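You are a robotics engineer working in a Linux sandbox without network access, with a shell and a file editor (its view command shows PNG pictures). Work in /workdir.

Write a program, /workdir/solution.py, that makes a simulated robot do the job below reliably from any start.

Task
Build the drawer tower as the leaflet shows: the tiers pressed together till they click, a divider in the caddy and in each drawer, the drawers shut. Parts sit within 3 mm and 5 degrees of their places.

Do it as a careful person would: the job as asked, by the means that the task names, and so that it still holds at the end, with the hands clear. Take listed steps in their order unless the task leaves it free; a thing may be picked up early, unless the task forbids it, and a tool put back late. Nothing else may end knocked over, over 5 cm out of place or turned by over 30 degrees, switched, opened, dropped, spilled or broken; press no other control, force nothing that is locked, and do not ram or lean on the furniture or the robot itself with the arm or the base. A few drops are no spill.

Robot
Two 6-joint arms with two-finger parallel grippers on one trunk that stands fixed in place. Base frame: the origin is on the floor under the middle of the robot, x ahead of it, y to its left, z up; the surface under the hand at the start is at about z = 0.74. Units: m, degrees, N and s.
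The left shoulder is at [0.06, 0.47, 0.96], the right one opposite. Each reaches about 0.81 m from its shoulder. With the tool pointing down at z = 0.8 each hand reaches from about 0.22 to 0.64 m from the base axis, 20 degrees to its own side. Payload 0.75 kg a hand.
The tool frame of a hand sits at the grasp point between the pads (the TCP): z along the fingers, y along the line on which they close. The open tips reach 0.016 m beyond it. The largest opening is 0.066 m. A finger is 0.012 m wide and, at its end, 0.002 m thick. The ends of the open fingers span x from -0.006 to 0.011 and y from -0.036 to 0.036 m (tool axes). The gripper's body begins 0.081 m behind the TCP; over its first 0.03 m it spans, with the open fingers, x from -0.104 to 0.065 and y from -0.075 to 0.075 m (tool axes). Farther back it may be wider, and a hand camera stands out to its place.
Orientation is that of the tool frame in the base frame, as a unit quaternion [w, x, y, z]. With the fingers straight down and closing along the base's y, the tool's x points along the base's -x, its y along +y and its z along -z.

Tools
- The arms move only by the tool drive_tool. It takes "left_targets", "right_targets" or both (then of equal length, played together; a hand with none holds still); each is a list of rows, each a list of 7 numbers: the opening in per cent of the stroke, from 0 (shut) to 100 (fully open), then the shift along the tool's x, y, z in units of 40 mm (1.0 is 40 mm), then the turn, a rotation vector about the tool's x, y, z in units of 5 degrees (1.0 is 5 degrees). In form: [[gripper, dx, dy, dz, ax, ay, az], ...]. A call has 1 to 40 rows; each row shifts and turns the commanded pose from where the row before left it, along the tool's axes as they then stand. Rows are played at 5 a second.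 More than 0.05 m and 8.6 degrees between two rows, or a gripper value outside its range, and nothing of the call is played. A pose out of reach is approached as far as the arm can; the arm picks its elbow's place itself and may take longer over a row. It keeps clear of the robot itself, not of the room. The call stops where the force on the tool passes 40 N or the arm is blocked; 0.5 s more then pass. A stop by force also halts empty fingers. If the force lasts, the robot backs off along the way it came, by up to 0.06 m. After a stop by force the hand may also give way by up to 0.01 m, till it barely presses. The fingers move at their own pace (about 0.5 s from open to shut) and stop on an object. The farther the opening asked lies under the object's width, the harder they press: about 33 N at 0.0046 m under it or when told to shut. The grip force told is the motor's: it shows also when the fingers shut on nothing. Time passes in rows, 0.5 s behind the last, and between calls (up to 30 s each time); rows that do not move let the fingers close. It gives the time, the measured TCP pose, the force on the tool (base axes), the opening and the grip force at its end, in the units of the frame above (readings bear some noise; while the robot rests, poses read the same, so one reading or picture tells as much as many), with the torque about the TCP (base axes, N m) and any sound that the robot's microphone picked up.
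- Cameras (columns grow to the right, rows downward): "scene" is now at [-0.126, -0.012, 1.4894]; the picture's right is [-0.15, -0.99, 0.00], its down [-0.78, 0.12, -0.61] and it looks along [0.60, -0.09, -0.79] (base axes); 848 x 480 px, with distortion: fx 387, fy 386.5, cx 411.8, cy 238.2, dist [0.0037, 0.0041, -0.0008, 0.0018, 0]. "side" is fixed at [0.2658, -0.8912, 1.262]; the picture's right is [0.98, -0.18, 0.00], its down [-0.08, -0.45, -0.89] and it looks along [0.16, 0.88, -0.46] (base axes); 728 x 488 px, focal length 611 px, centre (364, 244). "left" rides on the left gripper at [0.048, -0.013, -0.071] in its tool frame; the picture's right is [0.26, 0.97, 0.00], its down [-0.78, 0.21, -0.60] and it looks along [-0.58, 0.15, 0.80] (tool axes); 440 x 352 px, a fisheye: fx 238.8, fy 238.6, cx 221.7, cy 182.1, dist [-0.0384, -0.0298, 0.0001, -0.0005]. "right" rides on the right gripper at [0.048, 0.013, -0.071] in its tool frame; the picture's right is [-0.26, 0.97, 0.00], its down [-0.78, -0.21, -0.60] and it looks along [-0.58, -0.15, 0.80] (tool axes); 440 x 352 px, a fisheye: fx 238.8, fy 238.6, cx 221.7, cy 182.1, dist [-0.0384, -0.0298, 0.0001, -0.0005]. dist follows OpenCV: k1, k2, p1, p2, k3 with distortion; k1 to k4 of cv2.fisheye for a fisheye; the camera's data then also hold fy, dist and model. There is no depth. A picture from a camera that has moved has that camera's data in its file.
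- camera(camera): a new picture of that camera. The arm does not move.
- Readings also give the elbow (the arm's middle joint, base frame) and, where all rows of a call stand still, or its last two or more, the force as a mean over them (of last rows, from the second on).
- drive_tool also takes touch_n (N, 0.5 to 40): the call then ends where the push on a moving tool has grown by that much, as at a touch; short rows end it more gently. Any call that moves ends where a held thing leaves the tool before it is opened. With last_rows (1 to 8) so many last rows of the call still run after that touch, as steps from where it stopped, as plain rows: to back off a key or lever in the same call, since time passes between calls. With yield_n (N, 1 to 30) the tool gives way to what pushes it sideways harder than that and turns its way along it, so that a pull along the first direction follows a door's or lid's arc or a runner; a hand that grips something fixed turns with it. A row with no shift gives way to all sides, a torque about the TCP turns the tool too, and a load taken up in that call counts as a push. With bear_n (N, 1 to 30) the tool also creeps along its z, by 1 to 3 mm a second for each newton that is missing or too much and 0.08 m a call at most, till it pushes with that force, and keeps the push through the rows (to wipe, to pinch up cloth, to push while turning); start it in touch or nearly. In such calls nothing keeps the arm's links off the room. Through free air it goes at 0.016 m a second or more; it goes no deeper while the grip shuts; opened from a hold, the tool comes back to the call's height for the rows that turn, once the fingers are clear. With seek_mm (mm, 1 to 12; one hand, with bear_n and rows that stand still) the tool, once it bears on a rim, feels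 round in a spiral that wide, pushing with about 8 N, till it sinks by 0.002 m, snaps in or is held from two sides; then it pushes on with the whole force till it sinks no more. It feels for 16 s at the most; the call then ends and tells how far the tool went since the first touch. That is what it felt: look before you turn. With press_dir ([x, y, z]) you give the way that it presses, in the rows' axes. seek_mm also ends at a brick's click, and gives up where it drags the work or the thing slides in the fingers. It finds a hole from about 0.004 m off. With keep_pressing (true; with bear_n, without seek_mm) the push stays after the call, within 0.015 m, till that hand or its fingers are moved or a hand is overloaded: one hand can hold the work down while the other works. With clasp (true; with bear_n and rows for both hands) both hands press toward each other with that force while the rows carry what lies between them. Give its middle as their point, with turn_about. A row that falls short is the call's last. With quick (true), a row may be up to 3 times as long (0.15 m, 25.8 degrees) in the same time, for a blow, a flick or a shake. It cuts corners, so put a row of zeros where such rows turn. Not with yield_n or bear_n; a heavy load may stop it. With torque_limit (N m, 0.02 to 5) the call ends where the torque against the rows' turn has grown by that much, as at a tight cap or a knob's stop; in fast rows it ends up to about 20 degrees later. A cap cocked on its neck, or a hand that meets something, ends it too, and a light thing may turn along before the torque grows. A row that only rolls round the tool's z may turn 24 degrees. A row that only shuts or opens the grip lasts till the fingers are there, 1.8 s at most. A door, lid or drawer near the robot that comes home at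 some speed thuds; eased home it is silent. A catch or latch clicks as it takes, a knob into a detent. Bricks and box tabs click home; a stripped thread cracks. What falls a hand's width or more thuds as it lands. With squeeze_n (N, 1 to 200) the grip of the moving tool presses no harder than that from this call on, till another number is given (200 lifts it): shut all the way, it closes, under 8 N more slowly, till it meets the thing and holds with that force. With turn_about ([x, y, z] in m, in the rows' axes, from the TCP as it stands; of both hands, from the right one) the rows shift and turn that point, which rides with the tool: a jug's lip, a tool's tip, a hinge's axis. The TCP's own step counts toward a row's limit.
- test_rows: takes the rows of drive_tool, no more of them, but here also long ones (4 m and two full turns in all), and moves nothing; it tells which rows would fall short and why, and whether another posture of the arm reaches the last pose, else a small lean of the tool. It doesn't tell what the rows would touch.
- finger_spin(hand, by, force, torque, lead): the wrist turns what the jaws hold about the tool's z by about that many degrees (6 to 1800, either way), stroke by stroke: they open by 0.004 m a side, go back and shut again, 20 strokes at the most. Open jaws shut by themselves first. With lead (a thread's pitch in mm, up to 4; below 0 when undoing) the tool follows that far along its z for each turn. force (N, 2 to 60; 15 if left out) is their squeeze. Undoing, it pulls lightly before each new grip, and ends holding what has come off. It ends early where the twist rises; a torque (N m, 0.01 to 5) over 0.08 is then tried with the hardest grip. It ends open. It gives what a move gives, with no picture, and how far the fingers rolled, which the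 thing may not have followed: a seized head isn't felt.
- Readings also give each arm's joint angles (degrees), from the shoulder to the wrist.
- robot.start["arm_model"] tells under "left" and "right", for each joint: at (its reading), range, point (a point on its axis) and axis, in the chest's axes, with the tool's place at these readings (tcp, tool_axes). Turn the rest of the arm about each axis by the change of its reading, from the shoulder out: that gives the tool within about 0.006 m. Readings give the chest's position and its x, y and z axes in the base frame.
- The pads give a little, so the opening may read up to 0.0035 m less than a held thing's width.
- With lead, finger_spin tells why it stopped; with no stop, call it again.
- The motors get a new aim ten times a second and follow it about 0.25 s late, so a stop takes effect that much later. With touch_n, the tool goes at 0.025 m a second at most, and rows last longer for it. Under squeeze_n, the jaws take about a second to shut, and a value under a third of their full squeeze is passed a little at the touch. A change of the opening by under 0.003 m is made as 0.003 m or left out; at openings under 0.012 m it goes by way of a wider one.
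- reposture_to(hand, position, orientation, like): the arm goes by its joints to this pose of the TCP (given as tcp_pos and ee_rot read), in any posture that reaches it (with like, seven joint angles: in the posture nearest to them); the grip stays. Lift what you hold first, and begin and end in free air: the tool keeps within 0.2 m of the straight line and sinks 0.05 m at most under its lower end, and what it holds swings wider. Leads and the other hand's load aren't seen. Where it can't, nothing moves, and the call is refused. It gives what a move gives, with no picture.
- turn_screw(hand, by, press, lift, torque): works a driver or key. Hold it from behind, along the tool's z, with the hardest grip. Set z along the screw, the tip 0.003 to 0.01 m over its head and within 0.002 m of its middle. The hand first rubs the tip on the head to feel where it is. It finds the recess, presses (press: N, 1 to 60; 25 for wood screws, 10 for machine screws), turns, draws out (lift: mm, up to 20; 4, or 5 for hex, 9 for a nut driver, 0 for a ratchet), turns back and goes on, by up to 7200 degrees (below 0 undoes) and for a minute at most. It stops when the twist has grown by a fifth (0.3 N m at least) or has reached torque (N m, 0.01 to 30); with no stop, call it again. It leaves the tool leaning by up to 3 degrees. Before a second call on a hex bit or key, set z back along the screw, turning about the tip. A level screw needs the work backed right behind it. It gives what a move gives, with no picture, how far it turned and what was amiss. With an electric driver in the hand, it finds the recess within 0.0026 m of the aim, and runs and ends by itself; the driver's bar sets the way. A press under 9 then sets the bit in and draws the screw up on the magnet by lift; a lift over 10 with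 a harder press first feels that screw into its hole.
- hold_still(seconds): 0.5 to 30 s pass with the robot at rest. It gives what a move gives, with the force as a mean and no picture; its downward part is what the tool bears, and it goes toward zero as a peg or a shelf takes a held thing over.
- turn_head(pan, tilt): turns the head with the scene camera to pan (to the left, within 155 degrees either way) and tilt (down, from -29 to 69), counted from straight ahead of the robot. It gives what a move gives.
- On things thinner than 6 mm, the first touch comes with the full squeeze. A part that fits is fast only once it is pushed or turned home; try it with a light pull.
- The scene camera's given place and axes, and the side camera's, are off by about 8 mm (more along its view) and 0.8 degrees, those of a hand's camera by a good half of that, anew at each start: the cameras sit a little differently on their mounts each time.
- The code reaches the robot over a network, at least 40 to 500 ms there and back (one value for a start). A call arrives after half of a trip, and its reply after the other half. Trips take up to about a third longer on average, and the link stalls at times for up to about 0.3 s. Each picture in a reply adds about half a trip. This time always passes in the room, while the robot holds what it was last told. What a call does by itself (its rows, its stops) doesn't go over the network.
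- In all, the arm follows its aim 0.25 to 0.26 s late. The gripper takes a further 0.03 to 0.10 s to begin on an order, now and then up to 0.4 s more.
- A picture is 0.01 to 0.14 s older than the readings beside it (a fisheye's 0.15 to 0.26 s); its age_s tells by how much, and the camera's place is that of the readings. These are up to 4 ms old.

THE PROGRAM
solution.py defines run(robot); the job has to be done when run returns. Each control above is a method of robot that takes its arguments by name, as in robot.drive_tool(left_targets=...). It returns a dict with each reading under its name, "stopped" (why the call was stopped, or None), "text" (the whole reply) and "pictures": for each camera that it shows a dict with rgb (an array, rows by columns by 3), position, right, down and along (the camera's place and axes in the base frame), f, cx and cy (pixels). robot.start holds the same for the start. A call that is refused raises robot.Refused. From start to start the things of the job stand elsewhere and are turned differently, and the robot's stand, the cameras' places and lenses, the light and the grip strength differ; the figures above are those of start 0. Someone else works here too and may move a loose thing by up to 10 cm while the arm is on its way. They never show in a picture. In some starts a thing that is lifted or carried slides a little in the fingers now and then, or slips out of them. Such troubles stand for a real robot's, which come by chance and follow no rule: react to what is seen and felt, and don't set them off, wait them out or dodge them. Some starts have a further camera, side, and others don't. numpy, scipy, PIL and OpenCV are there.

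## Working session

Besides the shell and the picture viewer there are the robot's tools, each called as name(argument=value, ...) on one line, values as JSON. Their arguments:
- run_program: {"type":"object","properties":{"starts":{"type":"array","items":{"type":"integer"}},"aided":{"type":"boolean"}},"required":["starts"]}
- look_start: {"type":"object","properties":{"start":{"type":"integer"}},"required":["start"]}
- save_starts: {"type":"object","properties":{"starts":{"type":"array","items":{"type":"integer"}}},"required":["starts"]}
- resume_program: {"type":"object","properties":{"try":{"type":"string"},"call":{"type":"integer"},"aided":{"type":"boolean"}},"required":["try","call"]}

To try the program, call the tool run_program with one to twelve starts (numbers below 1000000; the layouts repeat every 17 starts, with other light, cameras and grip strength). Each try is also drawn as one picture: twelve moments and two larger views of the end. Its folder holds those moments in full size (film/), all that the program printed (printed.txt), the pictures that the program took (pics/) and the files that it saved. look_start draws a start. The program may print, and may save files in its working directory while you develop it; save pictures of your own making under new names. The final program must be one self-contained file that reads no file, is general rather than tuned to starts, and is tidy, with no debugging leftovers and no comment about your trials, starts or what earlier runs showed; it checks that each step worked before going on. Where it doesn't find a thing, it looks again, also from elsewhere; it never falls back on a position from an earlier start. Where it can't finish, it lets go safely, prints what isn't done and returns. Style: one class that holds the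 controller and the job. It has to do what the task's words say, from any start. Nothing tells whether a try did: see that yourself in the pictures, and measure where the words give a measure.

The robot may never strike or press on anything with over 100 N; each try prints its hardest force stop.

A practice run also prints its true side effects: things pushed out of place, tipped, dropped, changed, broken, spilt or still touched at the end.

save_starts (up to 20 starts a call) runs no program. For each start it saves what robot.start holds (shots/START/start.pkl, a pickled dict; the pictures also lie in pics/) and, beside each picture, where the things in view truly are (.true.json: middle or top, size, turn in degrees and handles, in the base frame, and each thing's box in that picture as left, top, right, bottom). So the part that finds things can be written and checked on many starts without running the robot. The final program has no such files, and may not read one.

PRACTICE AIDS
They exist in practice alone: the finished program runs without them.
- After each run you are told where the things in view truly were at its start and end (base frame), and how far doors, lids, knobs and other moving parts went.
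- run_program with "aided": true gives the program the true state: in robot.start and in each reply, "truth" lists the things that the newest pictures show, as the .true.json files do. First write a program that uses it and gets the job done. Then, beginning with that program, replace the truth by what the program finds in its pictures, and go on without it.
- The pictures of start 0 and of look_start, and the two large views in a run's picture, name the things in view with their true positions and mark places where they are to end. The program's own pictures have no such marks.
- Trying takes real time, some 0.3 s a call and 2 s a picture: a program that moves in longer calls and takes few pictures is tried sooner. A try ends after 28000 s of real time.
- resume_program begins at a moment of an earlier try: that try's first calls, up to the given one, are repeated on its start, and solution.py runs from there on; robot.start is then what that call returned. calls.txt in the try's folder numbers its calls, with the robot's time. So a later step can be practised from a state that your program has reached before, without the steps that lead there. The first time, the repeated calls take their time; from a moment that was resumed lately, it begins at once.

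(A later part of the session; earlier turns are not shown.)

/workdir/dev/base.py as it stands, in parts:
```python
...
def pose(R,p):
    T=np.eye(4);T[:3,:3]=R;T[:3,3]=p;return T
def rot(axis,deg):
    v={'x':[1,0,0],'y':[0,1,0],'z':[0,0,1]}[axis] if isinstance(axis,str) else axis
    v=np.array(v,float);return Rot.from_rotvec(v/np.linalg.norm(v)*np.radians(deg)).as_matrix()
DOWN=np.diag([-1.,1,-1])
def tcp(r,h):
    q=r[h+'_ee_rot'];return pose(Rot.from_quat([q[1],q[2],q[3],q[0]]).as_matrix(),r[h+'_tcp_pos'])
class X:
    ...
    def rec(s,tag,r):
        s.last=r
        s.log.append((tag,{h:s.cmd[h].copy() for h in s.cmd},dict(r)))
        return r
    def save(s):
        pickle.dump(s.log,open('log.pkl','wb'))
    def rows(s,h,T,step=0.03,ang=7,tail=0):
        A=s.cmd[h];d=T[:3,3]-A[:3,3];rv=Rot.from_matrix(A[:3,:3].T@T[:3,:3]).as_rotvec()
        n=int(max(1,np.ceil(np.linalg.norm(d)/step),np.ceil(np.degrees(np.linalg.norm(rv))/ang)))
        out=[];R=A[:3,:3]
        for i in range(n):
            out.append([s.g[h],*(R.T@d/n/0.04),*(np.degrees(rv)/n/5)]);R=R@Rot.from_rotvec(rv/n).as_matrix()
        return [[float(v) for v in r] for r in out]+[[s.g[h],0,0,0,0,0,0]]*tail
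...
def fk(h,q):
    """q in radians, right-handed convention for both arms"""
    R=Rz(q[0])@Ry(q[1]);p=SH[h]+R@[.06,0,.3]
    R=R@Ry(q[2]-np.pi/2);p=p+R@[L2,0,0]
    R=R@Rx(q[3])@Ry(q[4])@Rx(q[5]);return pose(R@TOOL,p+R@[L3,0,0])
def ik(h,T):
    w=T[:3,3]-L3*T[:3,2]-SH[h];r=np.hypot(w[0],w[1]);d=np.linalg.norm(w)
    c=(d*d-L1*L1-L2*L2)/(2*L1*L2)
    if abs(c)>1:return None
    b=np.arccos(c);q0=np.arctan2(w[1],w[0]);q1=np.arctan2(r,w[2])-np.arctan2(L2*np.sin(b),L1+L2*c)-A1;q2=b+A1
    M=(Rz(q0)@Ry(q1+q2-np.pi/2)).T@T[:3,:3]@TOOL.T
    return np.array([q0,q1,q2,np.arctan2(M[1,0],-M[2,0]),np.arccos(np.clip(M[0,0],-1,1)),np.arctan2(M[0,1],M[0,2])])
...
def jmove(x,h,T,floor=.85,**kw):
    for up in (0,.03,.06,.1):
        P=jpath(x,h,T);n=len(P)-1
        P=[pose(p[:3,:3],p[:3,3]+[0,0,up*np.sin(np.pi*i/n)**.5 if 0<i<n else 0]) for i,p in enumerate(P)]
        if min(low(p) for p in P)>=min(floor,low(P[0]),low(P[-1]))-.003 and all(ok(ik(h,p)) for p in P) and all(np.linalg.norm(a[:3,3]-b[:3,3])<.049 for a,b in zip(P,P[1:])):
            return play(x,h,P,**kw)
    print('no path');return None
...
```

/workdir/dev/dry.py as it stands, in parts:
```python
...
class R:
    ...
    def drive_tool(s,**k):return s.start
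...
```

```bash
cd /workdir/dev; cat base.py; cat vis.py; cat models.py
```

```text
import numpy as np, pickle, time
from scipy.spatial.transform import Rotation as Rot
np.set_printoptions(precision=4,suppress=True,linewidth=160)
def pose(R,p):
    T=np.eye(4);T[:3,:3]=R;T[:3,3]=p;return T
def rot(axis,deg):
    v={'x':[1,0,0],'y':[0,1,0],'z':[0,0,1]}[axis] if isinstance(axis,str) else axis
    v=np.array(v,float);return Rot.from_rotvec(v/np.linalg.norm(v)*np.radians(deg)).as_matrix()
DOWN=np.diag([-1.,1,-1])
def tcp(r,h):
    q=r[h+'_ee_rot'];return pose(Rot.from_quat([q[1],q[2],q[3],q[0]]).as_matrix(),r[h+'_tcp_pos'])
class X:
    def __init__(s,robot):
        s.r=robot;s.last=robot.start;s.cmd={h:tcp(s.last,h) for h in('left','right')};s.g={'left':100,'right':100};s.log=[]
    def rec(s,tag,r):
        s.last=r
        s.log.append((tag,{h:s.cmd[h].copy() for h in s.cmd},dict(r)))
        return r
    def save(s):
        pickle.dump(s.log,open('log.pkl','wb'))
    def rows(s,h,T,step=0.03,ang=7,tail=0):
        A=s.cmd[h];d=T[:3,3]-A[:3,3];rv=Rot.from_matrix(A[:3,:3].T@T[:3,:3]).as_rotvec()
        n=int(max(1,np.ceil(np.linalg.norm(d)/step),np.ceil(np.degrees(np.linalg.norm(rv))/ang)))
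        out=[];R=A[:3,:3]
        for i in range(n):
            out.append([s.g[h],*(R.T@d/n/0.04),*(np.degrees(rv)/n/5)]);R=R@Rot.from_rotvec(rv/n).as_matrix()
        return [[float(v) for v in r] for r in out]+[[s.g[h],0,0,0,0,0,0]]*tail
    def move(s,h,T,step=0.03,ang=7,tail=0,tag='move',**kw):
        rows=s.rows(h,T,step,ang,tail)
        for i in range(0,len(rows),40):
            r=s.r.drive_tool(**{h+'_targets':rows[i:i+40]},**kw)
            if r['stopped']:break
        s.cmd[h]=T.copy();s.rec(tag,r);s.show(h,tag);return r
    def show(s,h,tag):
        r=s.last;M=tcp(r,h);T=s.cmd[h]
        print(tag,h,'t',r['t'],'pos',M[:3,3],'err mm',((M[:3,3]-T[:3,3])*1e3).round(1),'deg',np.degrees(Rot.from_matrix(M[:3,:3]@T[:3,:3].T).as_rotvec()).round(1),'F',r[h+'_force'],'q',r[h+'_joint angles'],'open',r[h+'_opening'],r[h+'_finger_force'],'stop',r['stopped'],list(r.get('pictures',{})))
    def grip(s,h,g,n=1,**kw):
        s.g[h]=g;r=s.r.drive_tool(**{h+'_targets':[[g,0,0,0,0,0,0]]*n},**kw);s.rec('grip',r);s.show(h,'grip');return r
    def cam(s,c,tag='cam'):
        return s.rec(tag,s.r.camera(camera=c))
SH={'left':np.array([0.06,0.47,0.96]),'right':np.array([0.06,-0.47,0.96])}
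L1=np.hypot(.3,.06);A1=np.arctan2(.06,.3);L2=.3;L3=.1997
def Rz(a):c,s=np.cos(a),np.sin(a);return np.array([[c,-s,0],[s,c,0],[0,0,1]])
def Ry(a):c,s=np.cos(a),np.sin(a);return np.array([[c,0,s],[0,1,0],[-s,0,c]])
def Rx(a):c,s=np.cos(a),np.sin(a);return np.array([[1,0,0],[0,c,-s],[0,s,c]])
TOOL=np.array([[0,0,1.],[0,1,0],[-1,0,0]])
def fk(h,q):
    """q in radians, right-handed convention for both arms"""
    R=Rz(q[0])@Ry(q[1]);p=SH[h]+R@[.06,0,.3]
    R=R@Ry(q[2]-np.pi/2);p=p+R@[L2,0,0]
    R=R@Rx(q[3])@Ry(q[4])@Rx(q[5]);return pose(R@TOOL,p+R@[L3,0,0])
def ik(h,T):
    w=T[:3,3]-L3*T[:3,2]-SH[h];r=np.hypot(w[0],w[1]);d=np.linalg.norm(w)
    c=(d*d-L1*L1-L2*L2)/(2*L1*L2)
    if abs(c)>1:return None
    b=np.arccos(c);q0=np.arctan2(w[1],w[0]);q1=np.arctan2(r,w[2])-np.arctan2(L2*np.sin(b),L1+L2*c)-A1;q2=b+A1
    M=(Rz(q0)@Ry(q1+q2-np.pi/2)).T@T[:3,:3]@TOOL.T
    return np.array([q0,q1,q2,np.arctan2(M[1,0],-M[2,0]),np.arccos(np.clip(M[0,0],-1,1)),np.arctan2(M[0,1],M[0,2])])
def jr(r,h):
    q=np.array(r[h+'_joint angles'])[[0,1,3,4,5,6]]
    return np.radians(q*([-1,1,1,-1,1,-1] if h=='left' else 1))
LO=np.radians([-170,-100,24,-170,12,-170]);HI=np.radians([170,66,170,170,120,170])
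def ok(q):return q is not None and (q>LO).all() and (q<HI).all()
CAM={}
for h,sg in(('left',-1),('right',1)):
    a=np.array([-.58,-.15*sg,.80]);a/=np.linalg.norm(a);r=np.array([-.26*sg,.97,0]);r-=a*(a@r);r/=np.linalg.norm(r)
    CAM[h]=pose(np.c_[r,np.cross(a,r),a],[.048,.013*sg,-.071])
BODY=np.array([[x,y,z,1] for x in(-.104,.065) for y in(-.075,.075) for z in(-.081,-.12)]+[[0,y,.016,1] for y in(-.036,.036)]+[[.065,0,-.06,1]]).T
def low(T):return (T@BODY)[2].min()
def jpath(x,h,T,step=.025,ang=6):
    q0=ik(h,x.cmd[h]);q1=ik(h,T);assert ok(q1),q1
    n=1
    while True:
        P=[fk(h,q0+(q1-q0)*i/n) for i in range(n+1)]
        if all(np.linalg.norm(a[:3,3]-b[:3,3])<step and Rot.from_matrix(a[:3,:3].T@b[:3,:3]).magnitude()<np.radians(ang) for a,b in zip(P,P[1:])):return P
        n+=1
def play(x,h,P,tail=0,tag='play',**kw):
    rows=[[float(v) for v in[x.g[h],*(a[:3,:3].T@(b[:3,3]-a[:3,3])/.04),*(np.degrees(Rot.from_matrix(a[:3,:3].T@b[:3,:3]).as_rotvec())/5)]] for a,b in zip(P,P[1:])]+[[x.g[h],0,0,0,0,0,0]]*tail
    for i in range(0,len(rows),40):
        r=x.r.drive_tool(**{h+'_targets':rows[i:i+40]},**kw)
        if (r['stopped'] and 'touch_n' not in kw) or 'out of reach' in r['text']:
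            print(r['text']);x.rec(tag,r);raise RuntimeError('stopped')
    x.cmd[h]=P[-1].copy();x.rec(tag,r);x.show(h,tag);return r
def jmove(x,h,T,floor=.85,**kw):
    for up in (0,.03,.06,.1):
        P=jpath(x,h,T);n=len(P)-1
        P=[pose(p[:3,:3],p[:3,3]+[0,0,up*np.sin(np.pi*i/n)**.5 if 0<i<n else 0]) for i,p in enumerate(P)]
        if min(low(p) for p in P)>=min(floor,low(P[0]),low(P[-1]))-.003 and all(ok(ik(h,p)) for p in P) and all(np.linalg.norm(a[:3,3]-b[:3,3])<.049 for a,b in zip(P,P[1:])):
            return play(x,h,P,**kw)
    print('no path');return None
def view(h,P,az,el,d,roll=0,off=14):
    """camera looks at P along azimuth az, el below the horizon"""
    v=rot('z',az)@rot('y',el)@[1,0,0];r=rot('z',az)@[0,1,0]
    R=np.c_[r,np.cross(v,r),v]@rot('z',roll)@rot('x',-off)
    return pose(R,np.array(P)-d*v)@np.linalg.inv(CAM[h])
import cv2
import numpy as np
from scipy.spatial.transform import Rotation

def pose(R=np.eye(3), p=(0, 0, 0)):
    T = np.eye(4)
    T[:3, :3], T[:3, 3] = R, p
    return T

def inv(T):
    return pose(T[:3, :3].T, -T[:3, :3].T @ T[:3, 3])

def apply(T, points):
    return np.asarray(points) @ T[:3, :3].T + T[:3, 3]

def unit(v):
    return v / (np.linalg.norm(v, axis=-1, keepdims=True) + 1e-12)

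def nudge(T, d):
    return pose(Rotation.from_rotvec(d[3:]).as_matrix() @ T[:3, :3], T[:3, 3] + d[:3])

def gap(A, B):
    """The step that nudges B onto A."""
    return np.r_[A[:3, 3] - B[:3, 3], Rotation.from_matrix(A[:3, :3] @ B[:3, :3].T).as_rotvec()]

def block(x0, x1, y0, y1, z0, z1, z1_back=None):
    x0, x1 = sorted((x0, x1))
    v = np.array([[x, y, z] for x in (x0, x1) for y in (y0, y1) for z in (z0, z1)], float)
    if z1_back is not None:
        v[[3, 7], 2] = z1_back
    return v / 1000

FACES = np.array([[0, 1, 3, 2], [4, 6, 7, 5], [0, 4, 5, 1], [2, 3, 7, 6], [0, 2, 6, 4], [1, 5, 7, 3]])
EDGES = [(*sorted(set(FACES[f]) & set(FACES[g])), f, g) for f in range(6) for g in range(f) if f // 2 != g // 2]

class Shape:
    def __init__(self, blocks, hidden=(), step=0.003):
        self.blocks = np.array(list(blocks) + list(hidden))
        q = self.blocks[:, FACES]
        self.normal = unit(np.cross(q[:, :, 2] - q[:, :, 0], q[:, :, 3] - q[:, :, 1]))
        self.offset = (self.normal * q[:, :, 0]).sum(-1)
        rows = []
        for k in range(len(blocks)):
            for a, b, f, g in EDGES:
                length = np.linalg.norm(self.blocks[k, b] - self.blocks[k, a])
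                n = int(length / step + 0.3) if length > 1.5 * step else 0
                rows += [(k, a, b, f, g, (i + 0.5) / n) for i in range(n)]
        rows = np.array(rows)
        k, a, b, f, g = rows[:, :5].astype(int).T
        A, B = self.blocks[k, a], self.blocks[k, b]
        P = A + (B - A) * rows[:, 5:]
        nf, ng = self.normal[k, f], self.normal[k, g]
        side_f, side_g, across = (self.inside(P + 2e-4 * d) for d in (nf - ng, ng - nf, nf + ng))
        convex = ~side_f & ~side_g & ~across
        concave = side_f.astype(int) + side_g + across == 2
        nf, ng = np.where((concave & side_f)[:, None], -nf, nf), np.where((concave & side_g)[:, None], -ng, ng)
        keep = convex | (concave & (side_f != side_g))
        self.rows = rows[keep]
        self.points, self.along, self.concave = P[keep], unit(B - A)[keep], concave[keep]
        self.sides = np.stack([nf, ng], 1)[keep]
        self.edge = (k * 64 + a * 8 + b)[keep]
        self.step = step

    def inside(self, P):
        return (np.einsum('kfi,ni->nkf', self.normal, P) < self.offset + 1e-7).all(2).any(1)

    def hides(self, eye, P):
        rate = (P - eye) @ self.normal.reshape(-1, 3).T
        room = (self.offset - self.normal @ eye).ravel() - 5e-5
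        t = (room / np.where(abs(rate) < 1e-12, 1e-12, rate)).reshape(len(P), -1, 6)
        rate = rate.reshape(t.shape)
        enter = np.where(rate <= -1e-12, t, 0).max(2)
        leave = np.where(rate > -1e-12, t, 1).min(2)
        return (enter < np.minimum(leave, 1)).any(1)

class Picture:
    def __init__(self, data):
        self.rgb = np.asarray(data['rgb'], np.float32)
        self.focal = np.array([data['f'], data.get('fy', data['f'])])
        self.centre = np.array([data['cx'], data['cy']])
        self.dist = np.asarray(data.get('dist', np.zeros(5)), float)
        self.fisheye = data.get('model') == 'fisheye'
        axes = np.array([data['right'], data['down'], data['along']]).T
        self.read = pose(Rotation.from_matrix(axes).as_matrix(), data['position'])
        top = cv2.GaussianBlur(self.rgb, (0, 0), 1.0)
        level = np.percentile(top.max(2), 70)
        dark = (top.max(2) < 0.42 * level) & (top.max(2) - top.min(2) < 0.12 * level)
        self.dark = cv2.morphologyEx(dark.astype(np.uint8), cv2.MORPH_OPEN, np.ones((7, 7)))
        self.blind = cv2.dilate(self.dark, np.ones((7, 7)))
        self.level = level

    def project(self, P):
        x, y, z = np.moveaxis(P, -1, 0)
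        r = np.hypot(x, y) + 1e-12
        k = self.dist
        if self.fisheye:
            t = np.minimum(np.arctan2(r, z), 1.3)
            s = t * (1 + t**2 * (k[0] + t**2 * (k[1] + t**2 * (k[2] + t**2 * k[3])))) / r
            u, v = x * s, y * s
        else:
            x, y = x / np.maximum(z, 1e-3), y / np.maximum(z, 1e-3)
            r2 = np.minimum(x * x + y * y, 3)
            s = 1 + r2 * (k[0] + r2 * (k[1] + r2 * k[4]))
            u = x * s + 2 * k[2] * x * y + k[3] * (r2 + 2 * x * x)
            v = y * s + k[2] * (r2 + 2 * y * y) + 2 * k[3] * x * y
        return np.stack([u, v], -1) * self.focal + self.centre

    def open_at(self, uv):
        h, w = self.blind.shape
        x, y = np.moveaxis(np.rint(uv).astype(int), -1, 0)
        return (x > 3) & (y > 3) & (x < w - 4) & (y < h - 4) & (self.blind[y.clip(0, h - 1), x.clip(0, w - 1)] == 0)

from scipy.special import erf
TAPS = np.arange(-10, 10.1, 0.5)

class Trace:
    """The visible edges of one shape in one picture."""
    def __init__(self, pic, cam, shape, T, others=(), reach=8, blur=1.1):
        to_cam = inv(cam) @ T
        eye = inv(to_cam)[:3, 3]
        facing = np.einsum('nsi,ni->ns', shape.sides, unit(eye - shape.points))
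        idx = np.flatnonzero(np.where(shape.concave, facing.min(1) > 0.05, facing.max(1) > 0.02))
        idx = idx[~shape.hides(eye, shape.points[idx])]
        for other, O in others:
            idx = idx[~other.hides(apply(inv(O), cam[:3, 3]), apply(inv(O) @ T, shape.points[idx]))]
        P = apply(to_cam, shape.points[idx])
        uv = pic.project(P)
        slope = np.stack([pic.project(P + d) - uv for d in np.eye(3) * 1e-5], -1) / 1e-5
        tangent = np.einsum('nij,nj->ni', slope, shape.along[idx] @ to_cam[:3, :3].T) * shape.step
        length = np.linalg.norm(tangent, axis=1)
        tangent = unit(tangent)
        normal = tangent @ [[0, 1], [-1, 0]]
        d = uv[None] - uv[:, None]
        across, sideways = (d * normal[:, None]).sum(-1), (d * tangent[:, None]).sum(-1)
        cos, sin = tangent @ tangent.T, normal @ tangent.T
        near = (abs(cos) > 0.9) & (abs(sideways) < 0.6 * length[None]) & (shape.edge[idx][:, None] != shape.edge[idx])
        across = across - sideways * sin / np.where(abs(cos) > 0.9, cos, 1)
        near &= (abs(across) < 6) & (abs(across) > 0.3)
        steps = np.stack([np.where(near & (across < 0), across, -99).max(1), np.zeros(len(idx)),
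                          np.where(near & (across > 0), across, 99).min(1)], 1) if len(idx) else np.zeros((0, 3))
        self.expected = length.sum()
        keep = pic.open_at(uv) & (P[:, 2] > 0.01)
        self.idx, self.uv, self.normal, self.steps = idx[keep], uv[keep], normal[keep], steps[keep]
        self.length = length[keep]
        self.world = apply(T, shape.points[self.idx])
        self.pull = np.einsum('ni,nij->nj', self.normal, slope[keep]) @ cam[:3, :3].T
        there = abs(self.steps) < 50
        self.weight = np.minimum(self.length, 8) / 6 / there.sum(1) * np.where(shape.concave[self.idx], 0.4, 1)
        if not keep.any():
            return
        self.shifts = np.arange(-reach, reach + 0.1, 0.5)
        span = np.arange(-reach - 10, reach + 10.1, 0.5)
        line = self.uv[:, None] + span[None, :, None] * self.normal[:, None]
        t = tangent[keep][:, None] * np.minimum(self.length, 8)[:, None, None] / 3
        profile = sum(cv2.remap(pic.rgb, (line + k * t).astype(np.float32), None, cv2.INTER_LINEAR,
                                borderMode=cv2.BORDER_REPLICATE) for k in (-1, 0, 1)) / 3
        low, high = np.where(there, self.steps, 0).min(1), np.where(there, self.steps, 0).max(1)
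        window = np.clip(np.minimum(TAPS - low[:, None], high[:, None] - TAPS) / 2 + 2.5, 0, 1)
        basis = erf((TAPS[None, :, None] - self.steps[:, None]) / (blur * 2**0.5)) / 2 * there[:, None]
        for plain in (np.ones_like(window), TAPS - (low + high)[:, None] / 2):
            basis -= plain[..., None] * (np.einsum('nki,nk->ni', basis, plain * window) / (plain**2 * window).sum(1)[:, None])[:, None]
        gram = np.einsum('nki,nkj,nk->nij', basis, basis, window) + 0.03 * np.eye(3)
        filters = np.linalg.solve(np.linalg.cholesky(gram), (basis * window[..., None]).transpose(0, 2, 1))
        slid = np.lib.stride_tricks.sliding_window_view(profile, len(TAPS), axis=1)
        s = ((slid @ filters.transpose(0, 2, 1)[:, None].astype(np.float32))**2).sum((2, 3)) * pic.open_at(line[:, 20:-20])
        self.energy = s
        around = cv2.dilate(s, np.ones((1, 17)))
        s0 = s / (around + (0.15 * pic.level)**2)
        peak = (s[:, 1:-1] > s[:, :-2]) & (s[:, 1:-1] >= s[:, 2:]) & (s[:, :-2] > 0) & (s[:, 2:] > 0)
        self.score = s0 * np.sqrt(s / (around + 1e-6))
        order = np.argsort(-(self.score[:, 1:-1] * peak), axis=1)[:, :4]
        a, b, c = (np.take_along_axis(s, order + k, 1) for k in range(3))
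        self.height = np.take_along_axis(self.score[:, 1:-1] * peak, order, 1)
        self.peaks = self.shifts[order + 1] + 0.25 * np.clip((a - c) / np.minimum(a - 2 * b + c, -1e-9), -1, 1)

    def jacobian(self, pivot):
        return np.c_[self.pull, np.cross(self.world - pivot, self.pull)]

    def value(self, offsets, spread=0):
        score = self.score
        if spread:
            score = (score[:, None] * np.exp(-0.5 * ((self.shifts[:, None] - self.shifts) / spread)**2)).max(2)
        k = np.rint((offsets - self.shifts[0]) * 2).astype(int)
        return (score[np.arange(len(score)), k.clip(0, score.shape[1] - 1)] * ((k >= 0) & (k < score.shape[1]))) @ self.weight

    def match(self, offsets, spread):
        w = self.height * np.exp(-0.5 * ((self.peaks - offsets[..., None]) / spread)**2)
        total = w.sum(-1) + 1e-12
        return (w * self.peaks).sum(-1) / total, self.weight * total / (total + 0.3)

def settle(tr, J, prior, start, spreads, mean=0):
    x = start
    for spread in spreads:
        target, w = tr.match(x @ J.T, spread)
        H = np.einsum('hn,ni,nj->hij', w, J, J) / spread**2 + prior
        x = np.linalg.solve(H, ((w * target) @ J / spread**2 + prior @ (mean + np.zeros(6)))[..., None])[..., 0]
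    return x

def locate(pic, cam, shape, T, sigma, others=(), blur=1.1, rng=np.random.default_rng(0)):
    sigma = np.array(sigma); guess = T
    prior = np.diag(sigma**-2.)
    for reach, spreads in ((26, (5, 4, 3, 2, 1.5)), (9, (2.5, 2, 1.5, 1)), (3, ())):
        tr = Trace(pic, cam, shape, T, others, reach, blur)
        if len(tr.idx) < 10:
            return T, 0, tr
        J = tr.jacobian(T[:3, 3]); mean = gap(guess, T)
        def worth(x, spread=0):
            return tr.value(x @ J.T, spread) - 0.5 * (((x - mean) / sigma)**2).sum(-1)
        metric = (J.T * tr.weight) @ J / tr.weight.sum()
        x = np.zeros((1, 6))
        if reach > 20:
            x = np.r_[x, rng.normal(size=(2000, 6)) * sigma * [1, 1, 1, .5, .5, .5]]
        for spread in spreads:
            x = x[np.argsort(-worth(x, spread))[:60]]
            root = np.linalg.cholesky(np.linalg.inv(6 * metric / spread**2 + 2 * prior))
            x = np.r_[x, x[rng.integers(len(x), size=900)] + rng.normal(size=(900, 6)) @ root.T]
            x = x[np.argsort(-worth(x, spread))[:60]]
            x = np.r_[x, settle(tr, J, prior, x, [spread] * 2, mean)]
        x = settle(tr, J, prior, x, (1.2, 1, .8, .7), mean)
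        best = worth(x)
        T = nudge(T, x[best.argmax()])
    return T, best.max() / tr.weight.sum(), tr
from vis import *
def casing(w=46,l=58,h=46,t=2.5,f=2.5,bar=6,bt=3,pd=5,pi=3.2):
    return [block(-w,w,-l,l,0,f),block(-w,-w+t,-l,l,f,h),block(w-t,w,-l,l,f,h),block(-w+t,w-t,l-t,l,f,h),block(-w+t,w-t,-l,-l+bt,h-bar,h),block(-w+pi,w-pi,-l+pi,l-pi,-pd,0)]
def ribs(w,y,z0,z1,g,rt,rd):
    return [block(s*w,s*(w-rd),y+a,y+b,z0,z1) for s in(-1,1) for a,b in((-g-rt,-g),(g,g+rt))]
def drawer(w=42,back=53,h=34,t=2,f=2.5,pw=45,ph=40,pt=2.6,pz=0,ry=1,rz=30.5,g=2.15,rt=2.4,rd=4.5):
    return [block(-w,w,-58,back,0,f),block(-w,-w+t,-58,back,f,h),block(w-t,w,-58,back,f,h),block(-w+t,w-t,back-t,back,f,h),block(-pw,pw,-58-pt,-58,pz,ph)]+ribs(w-t,ry,f,rz,g,rt,rd)
def caddy(w=46,l=58,h=62,hf=36,t=2.5,f=2.5,ry=8,rz=42.5,g=2.15,rt=2.4,rd=4.5,pd=5,pi=3.2):
    z=lambda y:hf+(h-hf)*(y+l)/2/l
    return [block(-w,w,-l,l,0,f),block(-w,-w+t,-l,l,f,hf,h),block(w-t,w,-l,l,f,hf,h),block(-w+t,w-t,l-t,l,f,z(l-t),h),block(-w+t,w-t,-l,-l+t,f,hf,z(-l+t)),block(-w+pi,w-pi,-l+pi,l-pi,-pd,0)]+ribs(w-t,ry,f,rz,g,rt,rd)
def yellow(w=42.5,h=46,t=1.5,hw=25,hh=12,g=2,ht=6):
    return [block(-w,w,-t,t,0,h),block(-hw,hw,g,g+ht,0,hh),block(-hw,hw,-g-ht,-g,0,hh)]
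def purple(w=38.5,h=29,t=1.5,hw=23,hh=12,g=2,ht=6):
    return yellow(w,h,t,hw,hh,g,ht)
def draw(pic,trs,s=3,flip=True):
    a=cv2.resize(pic.rgb[...,::-1].astype(np.uint8),None,fx=s,fy=s,interpolation=cv2.INTER_CUBIC)
    for tr in trs:
        if not len(tr.idx):continue
        t,w=tr.match(np.zeros(len(tr.uv)),1)
        for p,ww,w0 in zip(tr.uv,w,tr.weight):
            cv2.circle(a,tuple(np.rint(((p+.5)*s-.5)*8).astype(int)),8,(0,255,0) if ww>.4*w0 else (0,0,255),-1,cv2.LINE_AA,3)
    return a[::-1,::-1].copy() if flip else a
```

```bash
cd /workdir/dev; cat f1.py; cat dry.py; cat g2.py; cat mont.py tagmont.py; ls ../shots/0 ../shots/0/pics; cat ../shots/0/pics/*scene.true.json | head -c 3500
```

```text
import sys;sys.path.insert(0,'dev')
from models import *
import base,pickle
def fingers(o,x0=-6,x1=11,t=2,a0=-16,a1=24,b=16,c0=-14,c1=20,H=30):
    out=[]
    for s in(-1,1):
        v=np.zeros((2,2,2,3))
        for i,(x,a,c) in enumerate(((x0,a0,c0),(x1,a1,c1))):
            v[i,0,1]=x,o,16;v[i,1,1]=x,o+t,16;v[i,0,0]=a,o,16-H;v[i,1,0]=a,o+b,16-H
        if s<0:v=v[:,::-1]*[1,-1,1]
        out.append(v.reshape(8,3)/1e3)
    return out
V=[]
for i in range(17):
    s=pickle.load(open(f'shots/{i}/start.pkl','rb'))
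    for h in('left','right'):V.append((h,s,Picture(s['pictures'][h])))
for h in('left','right'):
    M=[inv(base.tcp(s,h))@p.read for hh,s,p in V if hh==h]
    print(h,np.mean([m[:3,3] for m in M],0)*1e3,np.std([m[:3,3] for m in M],0)*1e3,Rotation.from_matrix([m[:3,:3] for m in M]).mean().as_rotvec(),Rotation.from_matrix([m[:3,:3] for m in M]).mean().as_euler('xyz',degrees=True))
ims=[]
for h,s,p in V[:32:3][:8]:
    a=cv2.resize(p.rgb[...,::-1].astype(np.uint8),None,fx=1,fy=1)
    cs,_=cv2.findContours(p.dark,cv2.RETR_LIST,cv2.CHAIN_APPROX_NONE);cv2.drawContours(a,cs,-1,(0,0,255))
    for b in fingers(33):
        uv=p.project(apply(inv(base.CAM[h]),b))
        for i,j,_,_ in EDGES:cv2.line(a,tuple(uv[i].astype(int)),tuple(uv[j].astype(int)),(0,255,0))
    ims.append(a[::-1,::-1])
cv2.imwrite('tmp/a.png',np.vstack([np.hstack(ims[:4]),np.hstack(ims[4:8])]))
import sys,pickle,numpy as np
sys.path.insert(0,'/workdir');import os;os.chdir('/workdir/tmp')
import solution
class R:
    start=pickle.load(open(f'/workdir/shots/{sys.argv[1]}/start.pkl','rb'))
    def drive_tool(s,**k):return s.start
    def camera(s,**k):print('CAM');return s.start
solution.run(R())
import sys;sys.path.insert(0,'dev')
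from models import *
import base,pickle,time,inspect
def gather():
    V=[]
    TR={'teal':('casing',[.36,-.165,.758],60,0),'white':('casing',[.474,-.029,.758],-102,0),'caddy':('caddy',[.483,-.411,.758],-19,0),'yellow':('yellow',[.486,-.19,.753],-102,0),'drawer':('drawer',[.388,.112,.753],83,11)}
    TR2={'drawer':('drawer',[.345,.104,.753],-175,11),'drawer2':('drawer',[.443,.285,.753],-147,11),'purple':('purple',[.491,.121,.753],-98,0)}
    for run,tr,h in(('003_start0',TR,'right'),('004_start14',TR2,'left')):
        L=pickle.load(open(f'runs/{run}/log.pkl','rb'))
        for i,(tag,c,r) in enumerate(L):
            if 't' in r:last=r
            if tag in tr:
                fn,p,yaw,dy=tr[tag];T=pose(base.rot('z',yaw),p)@pose(p=[0,dy/1e3,0])
            elif tag.endswith('under'):
                fn,loc,gy=('casing',[0,.0565,.035],180) if 'teal' in tag else('caddy',[-.0445,.0,.038],90)
                T=base.tcp(last,'right')@inv(pose(base.rot('z',gy)@base.DOWN,loc))
            else:continue
            V.append(dict(fn=fn,tag=tag,i=i,h=h,T=T,F=T,pic=Picture(r['pictures'][h]),r=last,cmd=c[h]))
    return V
def fitshape(V,name,fixed,**init):
    fn=globals()[name];par={k:float(v.default) for k,v in inspect.signature(fn).parameters.items()};par.update(init)
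    free=[k for k in par if k not in fixed];VV=[v for v in V if v['fn']==name];p0=dict(par)
    for it in range(6):
        sh=Shape(fn(**par));k,a,b=sh.rows[:,:3].astype(int).T
        def pts(p):B=np.array(fn(**p));return B[k,a]+(B[k,b]-B[k,a])*sh.rows[:,5:]
        D=np.stack([pts({**par,f:par[f]+1})-pts(par) for f in free],-1)
        for v in VV:
            if it in(0,3):v['F'],v['sc'],tr=locate(v['pic'],v['pic'].read,sh,v['T'],[.008]*3+[.05]*3 if 'under' not in v['tag'] else [.01]*3+[.07]*3)
            v['tr']=Trace(v['pic'],v['pic'].read,sh,v['F'],reach=5)
        n=len(free);x=np.zeros(n+6*len(VV));med=np.median([v['sc'] for v in VV])
        for spread in((2,1.5,1,1,.8) if it<3 else (1.2,1,.8,.7,.7)):
            H=np.diag(np.r_[[1/2.**2]*n,np.tile([1e4]*3+[400]*3,len(VV))]);g=np.zeros(len(x));g[:n]=[(p0[f]-par[f])/4 for f in free]
            for j,v in enumerate(VV):
                tr=v['tr']
                if v['sc']<med-.2 or len(tr.idx)<10:continue
                J=np.c_[np.einsum('ni,nif->nf',tr.pull@v['F'][:3,:3],D[tr.idx]),tr.jacobian(v['F'][:3,3])];ix=np.r_[:n,n+6*j:n+6*j+6]
                t,w=tr.match(J@x[ix],spread);H[np.ix_(ix,ix)]+=(J.T*w)@J;g[ix]+=(J.T*w)@t
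            x=np.linalg.solve(H,g)
        for f,d in zip(free,x):par[f]+=d
        for j,v in enumerate(VV):v['F']=nudge(v['F'],x[n+6*j:n+6*j+6])
    sd=np.sqrt(np.diag(np.linalg.inv(H))[:n])
    print(name,' '.join(f'{f}={par[f]:.2f}({s:.2f})' for f,s in zip(free,sd)));print(' scores',np.round([v['sc'] for v in VV],2))
    return par
if __name__=='__main__':
    V=gather()
    fitshape(V,'casing',['l']);fitshape(V,"caddy",["l","g","rt"]);fitshape(V,'drawer',["w","pz","g","rt"]);fitshape(V,'yellow',['w']);fitshape(V,'purple',['w'])
    pickle.dump(V,open('tmp/V.pkl','wb'))
import sys,cv2,numpy as np
# usage: mont.py out scale cols flip files...
out,sc,cols,flip=sys.argv[1],float(sys.argv[2]),int(sys.argv[3]),int(sys.argv[4])
ims=[]
for f in sys.argv[5:]:
    a=cv2.imread(f)
    if flip and ('left' in f or 'right' in f): a=a[::-1,::-1]
    a=cv2.resize(a,None,fx=sc,fy=sc,interpolation=cv2.INTER_CUBIC)
    cv2.putText(a,f.split('/')[-1][:-4],(4,14),0,0.5,(0,255,255),1)
    ims.append(a)
H=max(a.shape[0] for a in ims);W=max(a.shape[1] for a in ims)
ims=[cv2.copyMakeBorder(a,0,H-a.shape[0],0,W-a.shape[1],0) for a in ims]
while len(ims)%cols: ims.append(np.zeros_like(ims[0]))
cv2.imwrite(out,np.vstack([np.hstack(ims[i:i+cols]) for i in range(0,len(ims),cols)]))
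import sys,pickle,cv2,numpy as np
# tagmont.py run scale cols regex [x0 y0 w h]
import re
L=pickle.load(open(sys.argv[1]+'/log.pkl','rb'));sc=float(sys.argv[2]);cols=int(sys.argv[3]);ims=[]
for i,(tag,c,r) in enumerate(L):
    for cam,p in r.get('pictures',{}).items():
        if re.search(sys.argv[4],f'{i}:{tag}'):
            a=p['rgb'][...,::-1]
            if cam in('left','right'):a=a[::-1,::-1]
            if len(sys.argv)>5:x,y,w,h=map(int,sys.argv[5:9]);a=a[y:y+h,x:x+w]
            a=cv2.resize(a,None,fx=sc,fy=sc,interpolation=cv2.INTER_CUBIC);cv2.putText(a,f'{i} {tag}',(4,14),0,.5,(0,255,255),1);ims.append(a)
while len(ims)%cols: ims.append(np.zeros_like(ims[0]))
cv2.imwrite('tmp/a.png',np.vstack([np.hstack(ims[i:i+cols]) for i in range(0,len(ims),cols)]))
../shots/0:
pics
start.pkl

../shots/0/pics:
000_left.json
000_left.png
000_left.true.json
000_right.json
000_right.png
000_right.true.json
000_scene.json
000_scene.png
000_scene.true.json
000_side.json
000_side.png
000_side.true.json
{"time_s": 0.0, "things": [{"name": "small cream drawer", "centre": [0.388, 0.112, 0.773], "size": [0.09, 0.13, 0.04], "yaw": 83.0, "tilt": 0, "foot_top_z": [0.753, 0.793], "box": [300, 232, 345, 286]}, {"name": "low purple divider", "centre": [0.501, 0.124, 0.767], "size": [0.077, 0.003, 0.029], "yaw": -102.0, "tilt": 0, "foot_top_z": [0.753, 0.782], "box": [301, 217, 334, 227]}, {"name": "small cream drawer", "centre": [0.435, 0.315, 0.773], "size": [0.09, 0.13, 0.04], "yaw": 81.0, "tilt": 0, "foot_top_z": [0.753, 0.793], "box": [204, 227, 260, 280]}, {"name": "low purple divider", "centre": [0.548, 0.114, 0.767], "size": [0.077, 0.003, 0.029], "yaw": -102.0, "tilt": 0, "foot_top_z": [0.753, 0.782], "box": [305, 202, 337, 212]}, {"name": "small cream drawer", "centre": [0.578,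 0.276, 0.773], "size": [0.09, 0.13, 0.04], "yaw": 172.0, "tilt": 0, "foot_top_z": [0.753, 0.793], "box": [229, 186, 287, 223]}, {"name": "low purple divider", "centre": [0.595, 0.104, 0.767], "size": [0.077, 0.003, 0.029], "yaw": -102.0, "tilt": 0, "foot_top_z": [0.753, 0.782], "box": [309, 189, 340, 198]}, {"name": "tall yellow divider", "centre": [0.486, -0.19, 0.776], "size": [0.085, 0.003, 0.046], "yaw": -102.0, "tilt": 0, "foot_top_z": [0.753, 0.799], "box": [427, 203, 462, 217]}, {"name": "pink casing", "centre": [0.319, -0.362, 0.778], "size": [0.092, 0.116, 0.051], "yaw": -40.0, "tilt": 0, "foot_top_z": [0.753, 0.804], "box": [500, 225, 567, 286]}, {"name": "teal casing", "centre": [0.36, -0.165, 0.778], "size": [0.092, 0.116, 0.051], "yaw": 60.0, "tilt": 0, "foot_top_z": [0.753, 0.804], "box": [417, 220, 472, 282]}, {"name": "white brush caddy", "centre": [0.483, -0.411, 0.786], "size": [0.092, 0.116, 0.067], "yaw": -19.0, "tilt": 0, "foot_top_z": [0.753, 0.82], "box": [504, 173, 555, 223]}, {"name": "grey work board", "centre": [0.43, -0.02, 0.752], "size": [0.74, 0.33, 0.025], "yaw": -102.0, "tilt": 0, "foot_top_z": [0.74, 0.765], "box": [204, 186, 541, 310]}, {"name": "white casing", "centre": [0.474, -0.029, 0.778], "size": [0.092, 0.116, 0.051], "yaw": -102.0, "tilt": 0, "foot_top_z": [0.753, 0.804], "box": [357, 195, 401, 245]}]}
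```

View /workdir/start0/pics/000_scene.png

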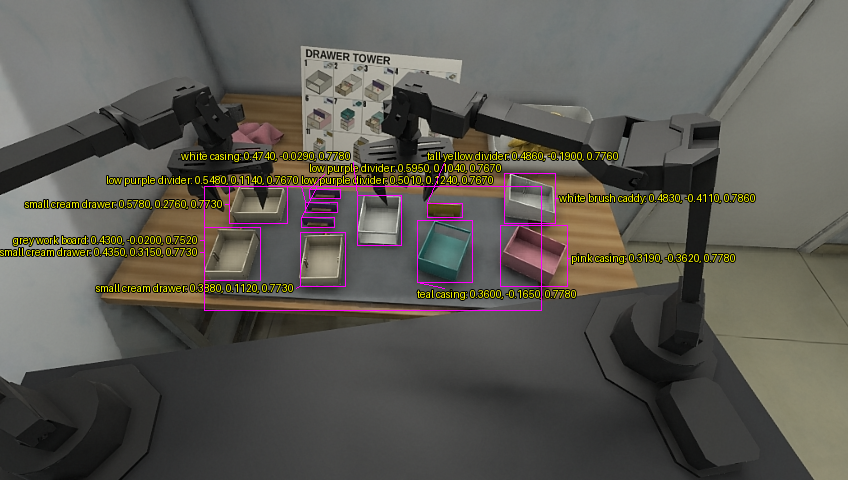

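View /workdir/start0/pics/000_side.png

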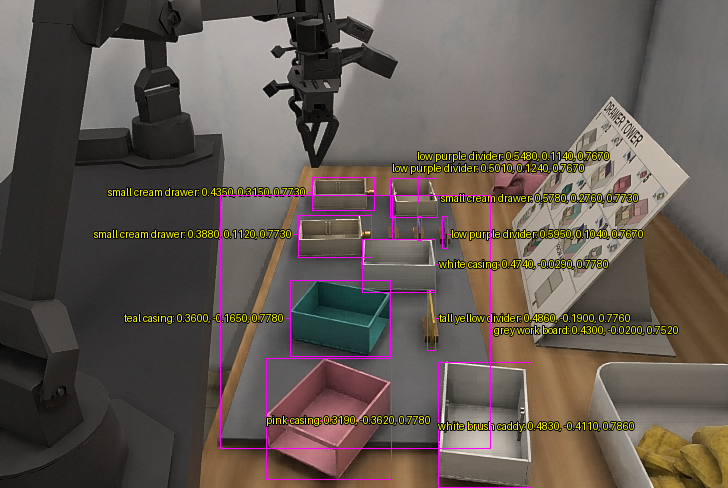

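```bash
cd /workdir; cat > dev/e4.py <<'EOF'
def run(robot):
    x=X(robot)
    h='right'
    jmove(x,'left',pose(DOWN,[.33,.42,1.1]))
    T=pose(rot('y',-15)@DOWN,[.36,-.03,.9])
    jmove(x,h,T)
    q0=ik(h,x.cmd[h]);out=[]
    def step(qc,n=1,tail=0):
        T=fk(h,qc);rows=x.rows(h,T,tail=tail);r=robot.drive_tool(right_targets=rows);x.cmd[h]=T;x.rec('s',r)
        return ik(h,tcp(r,h))
    pat=np.r_[-3,-2,np.arange(-1.9,-1.45,.1),-1,0,np.arange(-.2,-2.5,-.2),-2.5,-2.55,-2.6,-2.65,-1,1,3,2,1,0]
    for name,m in(('a',[1,1,0,1,0,1]),('b',[0,0,1,0,1,0])):
        for p in pat:
            qc=q0+np.radians(p)*np.array(m);q=step(qc)
            print(name,round(p,2),np.degrees(q-q0).round(2),x.last['t'])
        for k in range(3):
            r=robot.hold_still(seconds=2);print('hold',np.degrees(ik(h,tcp(r,h))-q0).round(2))
    x.save()
EOF
cat dev/base.py dev/e4.py > solution.py
```

```text
(no output)
```

run_program(starts=[0])

```text
start 0: the program ran to its end; ended at 82 s after 70 calls; force stops 0; side effects: none; picture: runs/005_start0/film.png
truly, at the start (base frame, m): small cream drawer middle [0.388, 0.112, 0.773], turned 83.0 degrees; low purple divider middle [0.501, 0.124, 0.767], turned -102.0 degrees; small cream drawer middle [0.435, 0.315, 0.773], turned 81.0 degrees; low purple divider middle [0.548, 0.114, 0.767], turned -102.0 degrees; small cream drawer middle [0.578, 0.276, 0.773], turned 172.0 degrees; low purple divider middle [0.595, 0.104, 0.767], turned -102.0 degrees; tall yellow divider middle [0.486, -0.19, 0.776], turned -102.0 degrees; pink casing middle [0.319, -0.362, 0.778], turned -40.0 degrees; teal casing middle [0.36, -0.165, 0.778], turned 60.0 degrees; white brush caddy middle [0.483, -0.411, 0.786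], turned -19.0 degrees; grey work board middle [0.43, -0.02, 0.752], turned -102.0 degrees; white casing middle [0.474, -0.029, 0.778], turned -102.0 degrees
truly, at the end (base frame, m): small cream drawer middle [0.388, 0.112, 0.773], turned 83.0 degrees; low purple divider middle [0.501, 0.124, 0.767], turned -102.0 degrees; small cream drawer middle [0.435, 0.315, 0.773], turned 81.0 degrees; low purple divider middle [0.548, 0.114, 0.767], turned -102.0 degrees; small cream drawer middle [0.578, 0.276, 0.773], turned 172.0 degrees; low purple divider middle [0.595, 0.104, 0.767], turned -102.0 degrees; tall yellow divider middle [0.486, -0.19, 0.776], turned -102.0 degrees; pink casing middle [0.319, -0.362, 0.778], turned -40.0 degrees; teal casing middle [0.36, -0.165, 0.778], turned 60.0 degrees; white brush caddy middle [0.483, -0.411, 0.786], turned -19.0 degrees; grey work board middle [0.43, -0.02, 0.752], turned -102.0 degrees; white casing middle [0.474, -0.029, 0.778], turned -102.0 degrees; drawer tower leaflet middle [0.785, -0.062, 0.873], turned -108.0 degrees
 -1.8 [-1.51 -0.64 -0.17 -1.66 -0.03 -1.63] 22.5
a -2.0 [-1.91 -0.51 -0.38 -1.65  0.28 -2.19] 23.4
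a -2.2 [-2.03 -0.98 -0.22 -1.77  0.11 -2.18] 24.4
a -2.4 [-2.23 -1.16 -0.26 -2.13  0.22 -2.19] 25.3
a -2.5 [-2.31 -1.14 -0.31 -2.11  0.23 -2.28] 26.3
a -2.55 [-2.47 -1.22 -0.23 -2.08  0.18 -2.56] 27.2
a -2.6 [-2.53 -1.27 -0.24 -2.07  0.22 -2.64] 28.3
a -2.65 [-2.47 -1.36 -0.34 -2.54  0.31 -2.46] 29.2
a -1.0 [-1.01 -1.51  0.06 -1.06 -0.14 -1.39] 30.2
a 1.0 [ 0.95  0.24  0.24  0.64 -0.06  0.68] 31.4
a 3.0 [ 2.99  2.08  0.36  2.63 -0.16  3.03] 32.5
a 2.0 [ 1.89  2.35  0.14  2.13 -0.06  1.76] 33.5
a 1.0 [ 0.96  1.89  0.11  1.16 -0.07  1.25] 34.5
a 0.0 [-0.17  0.97  0.04  0.4   0.08 -0.08] 35.4
hold [-0.2   0.96  0.06  0.4   0.06 -0.11]
hold [-0.2   0.96  0.06  0.4   0.06 -0.11]
hold [-0.2   0.96  0.06  0.4   0.06 -0.11]
b -3.0 [-0.23  0.91 -2.21  0.07 -2.86 -0.18] 44.8
b -2.0 [-0.23  0.94 -2.06  0.12 -2.37 -0.11] 45.8
b -1.9 [-0.23  0.85 -1.72  0.04 -2.5  -0.04] 46.7
b -1.8 [-0.23  0.94 -1.87  0.19 -1.88 -0.17] 47.6
b -1.7 [-0.24  0.91 -1.8   0.19 -1.93 -0.17] 48.6
b -1.6 [-0.18  0.92 -1.55  0.15 -1.91 -0.07] 49.6
b -1.5 [ 0.12  0.92 -1.49 -0.11 -1.75  0.19] 50.5
b -1.0 [ 0.09  0.98 -1.64 -0.03 -1.25  0.17] 51.5
b 0.0 [ 0.1   0.9  -0.38 -0.01 -0.15 -0.28] 52.4
b -0.2 [ 0.05  0.94 -0.37 -0.05 -0.14  0.26] 53.4
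b -0.4 [ 0.09  0.88 -0.3  -0.12 -0.59  0.04] 54.4
b -0.6 [ 0.09  0.87 -0.18 -0.12 -0.71 -0.05] 55.3
b -0.8 [ 0.06  0.9  -0.65 -0.03 -0.65 -0.17] 56.2
b -1.0 [ 0.03  0.93 -0.84  0.03 -0.85 -0.1 ] 57.2
b -1.2 [ 0.09  0.85 -1.16 -0.07 -1.01 -0.03] 58.3
b -1.4 [ 0.05  0.9  -1.32 -0.05 -1.17 -0.18] 59.2
b -1.6 [ 0.01  1.   -1.78  0.07 -1.03 -0.21] 60.2
b -1.8 [ 0.04  0.92 -1.69  0.06 -1.56 -0.23] 61.1
b -2.0 [ 0.06  0.91 -1.71 -0.   -1.67 -0.18] 62.1
b -2.2 [ 0.06  0.96 -1.74  0.03 -2.29 -0.11] 63.0
b -2.4 [ 0.09  0.99 -2.3  -0.01 -2.18 -0.02] 64.0
b -2.5 [ 0.07  0.94 -2.27  0.06 -2.28 -0.18] 64.9
b -2.55 [ 0.07  0.94 -2.27  0.06 -2.28 -0.18] 65.9
b -2.6 [ 0.06  0.93 -2.75  0.09 -2.3  -0.13] 66.8
b -2.65 [ 0.06  0.93 -2.75  0.09 -2.3  -0.13] 67.8
b -1.0 [ 0.09  0.89 -1.24 -0.05 -1.28  0.33] 68.7
b 1.0 [ 0.03  0.86  0.43  0.07  0.69 -0.16] 69.9
b 3.0 [ 0.07  0.85  2.15  0.04  2.61 -0.03] 70.8
b 2.0 [ 0.07  0.85  1.67  0.07  2.57 -0.09] 71.8
b 1.0 [ 0.01  0.93  0.9   0.18  1.22 -0.22] 72.8
b 0.0 [ 0.06  0.92 -0.3   0.09  0.62  0.03] 73.8
hold [ 0.04  0.89 -0.26  0.15  0.49  0.01]
hold [ 0.04  0.89 -0.26  0.15  0.49  0.01]
hold [ 0.04  0.88 -0.27  0.15  0.5   0.  ]
```

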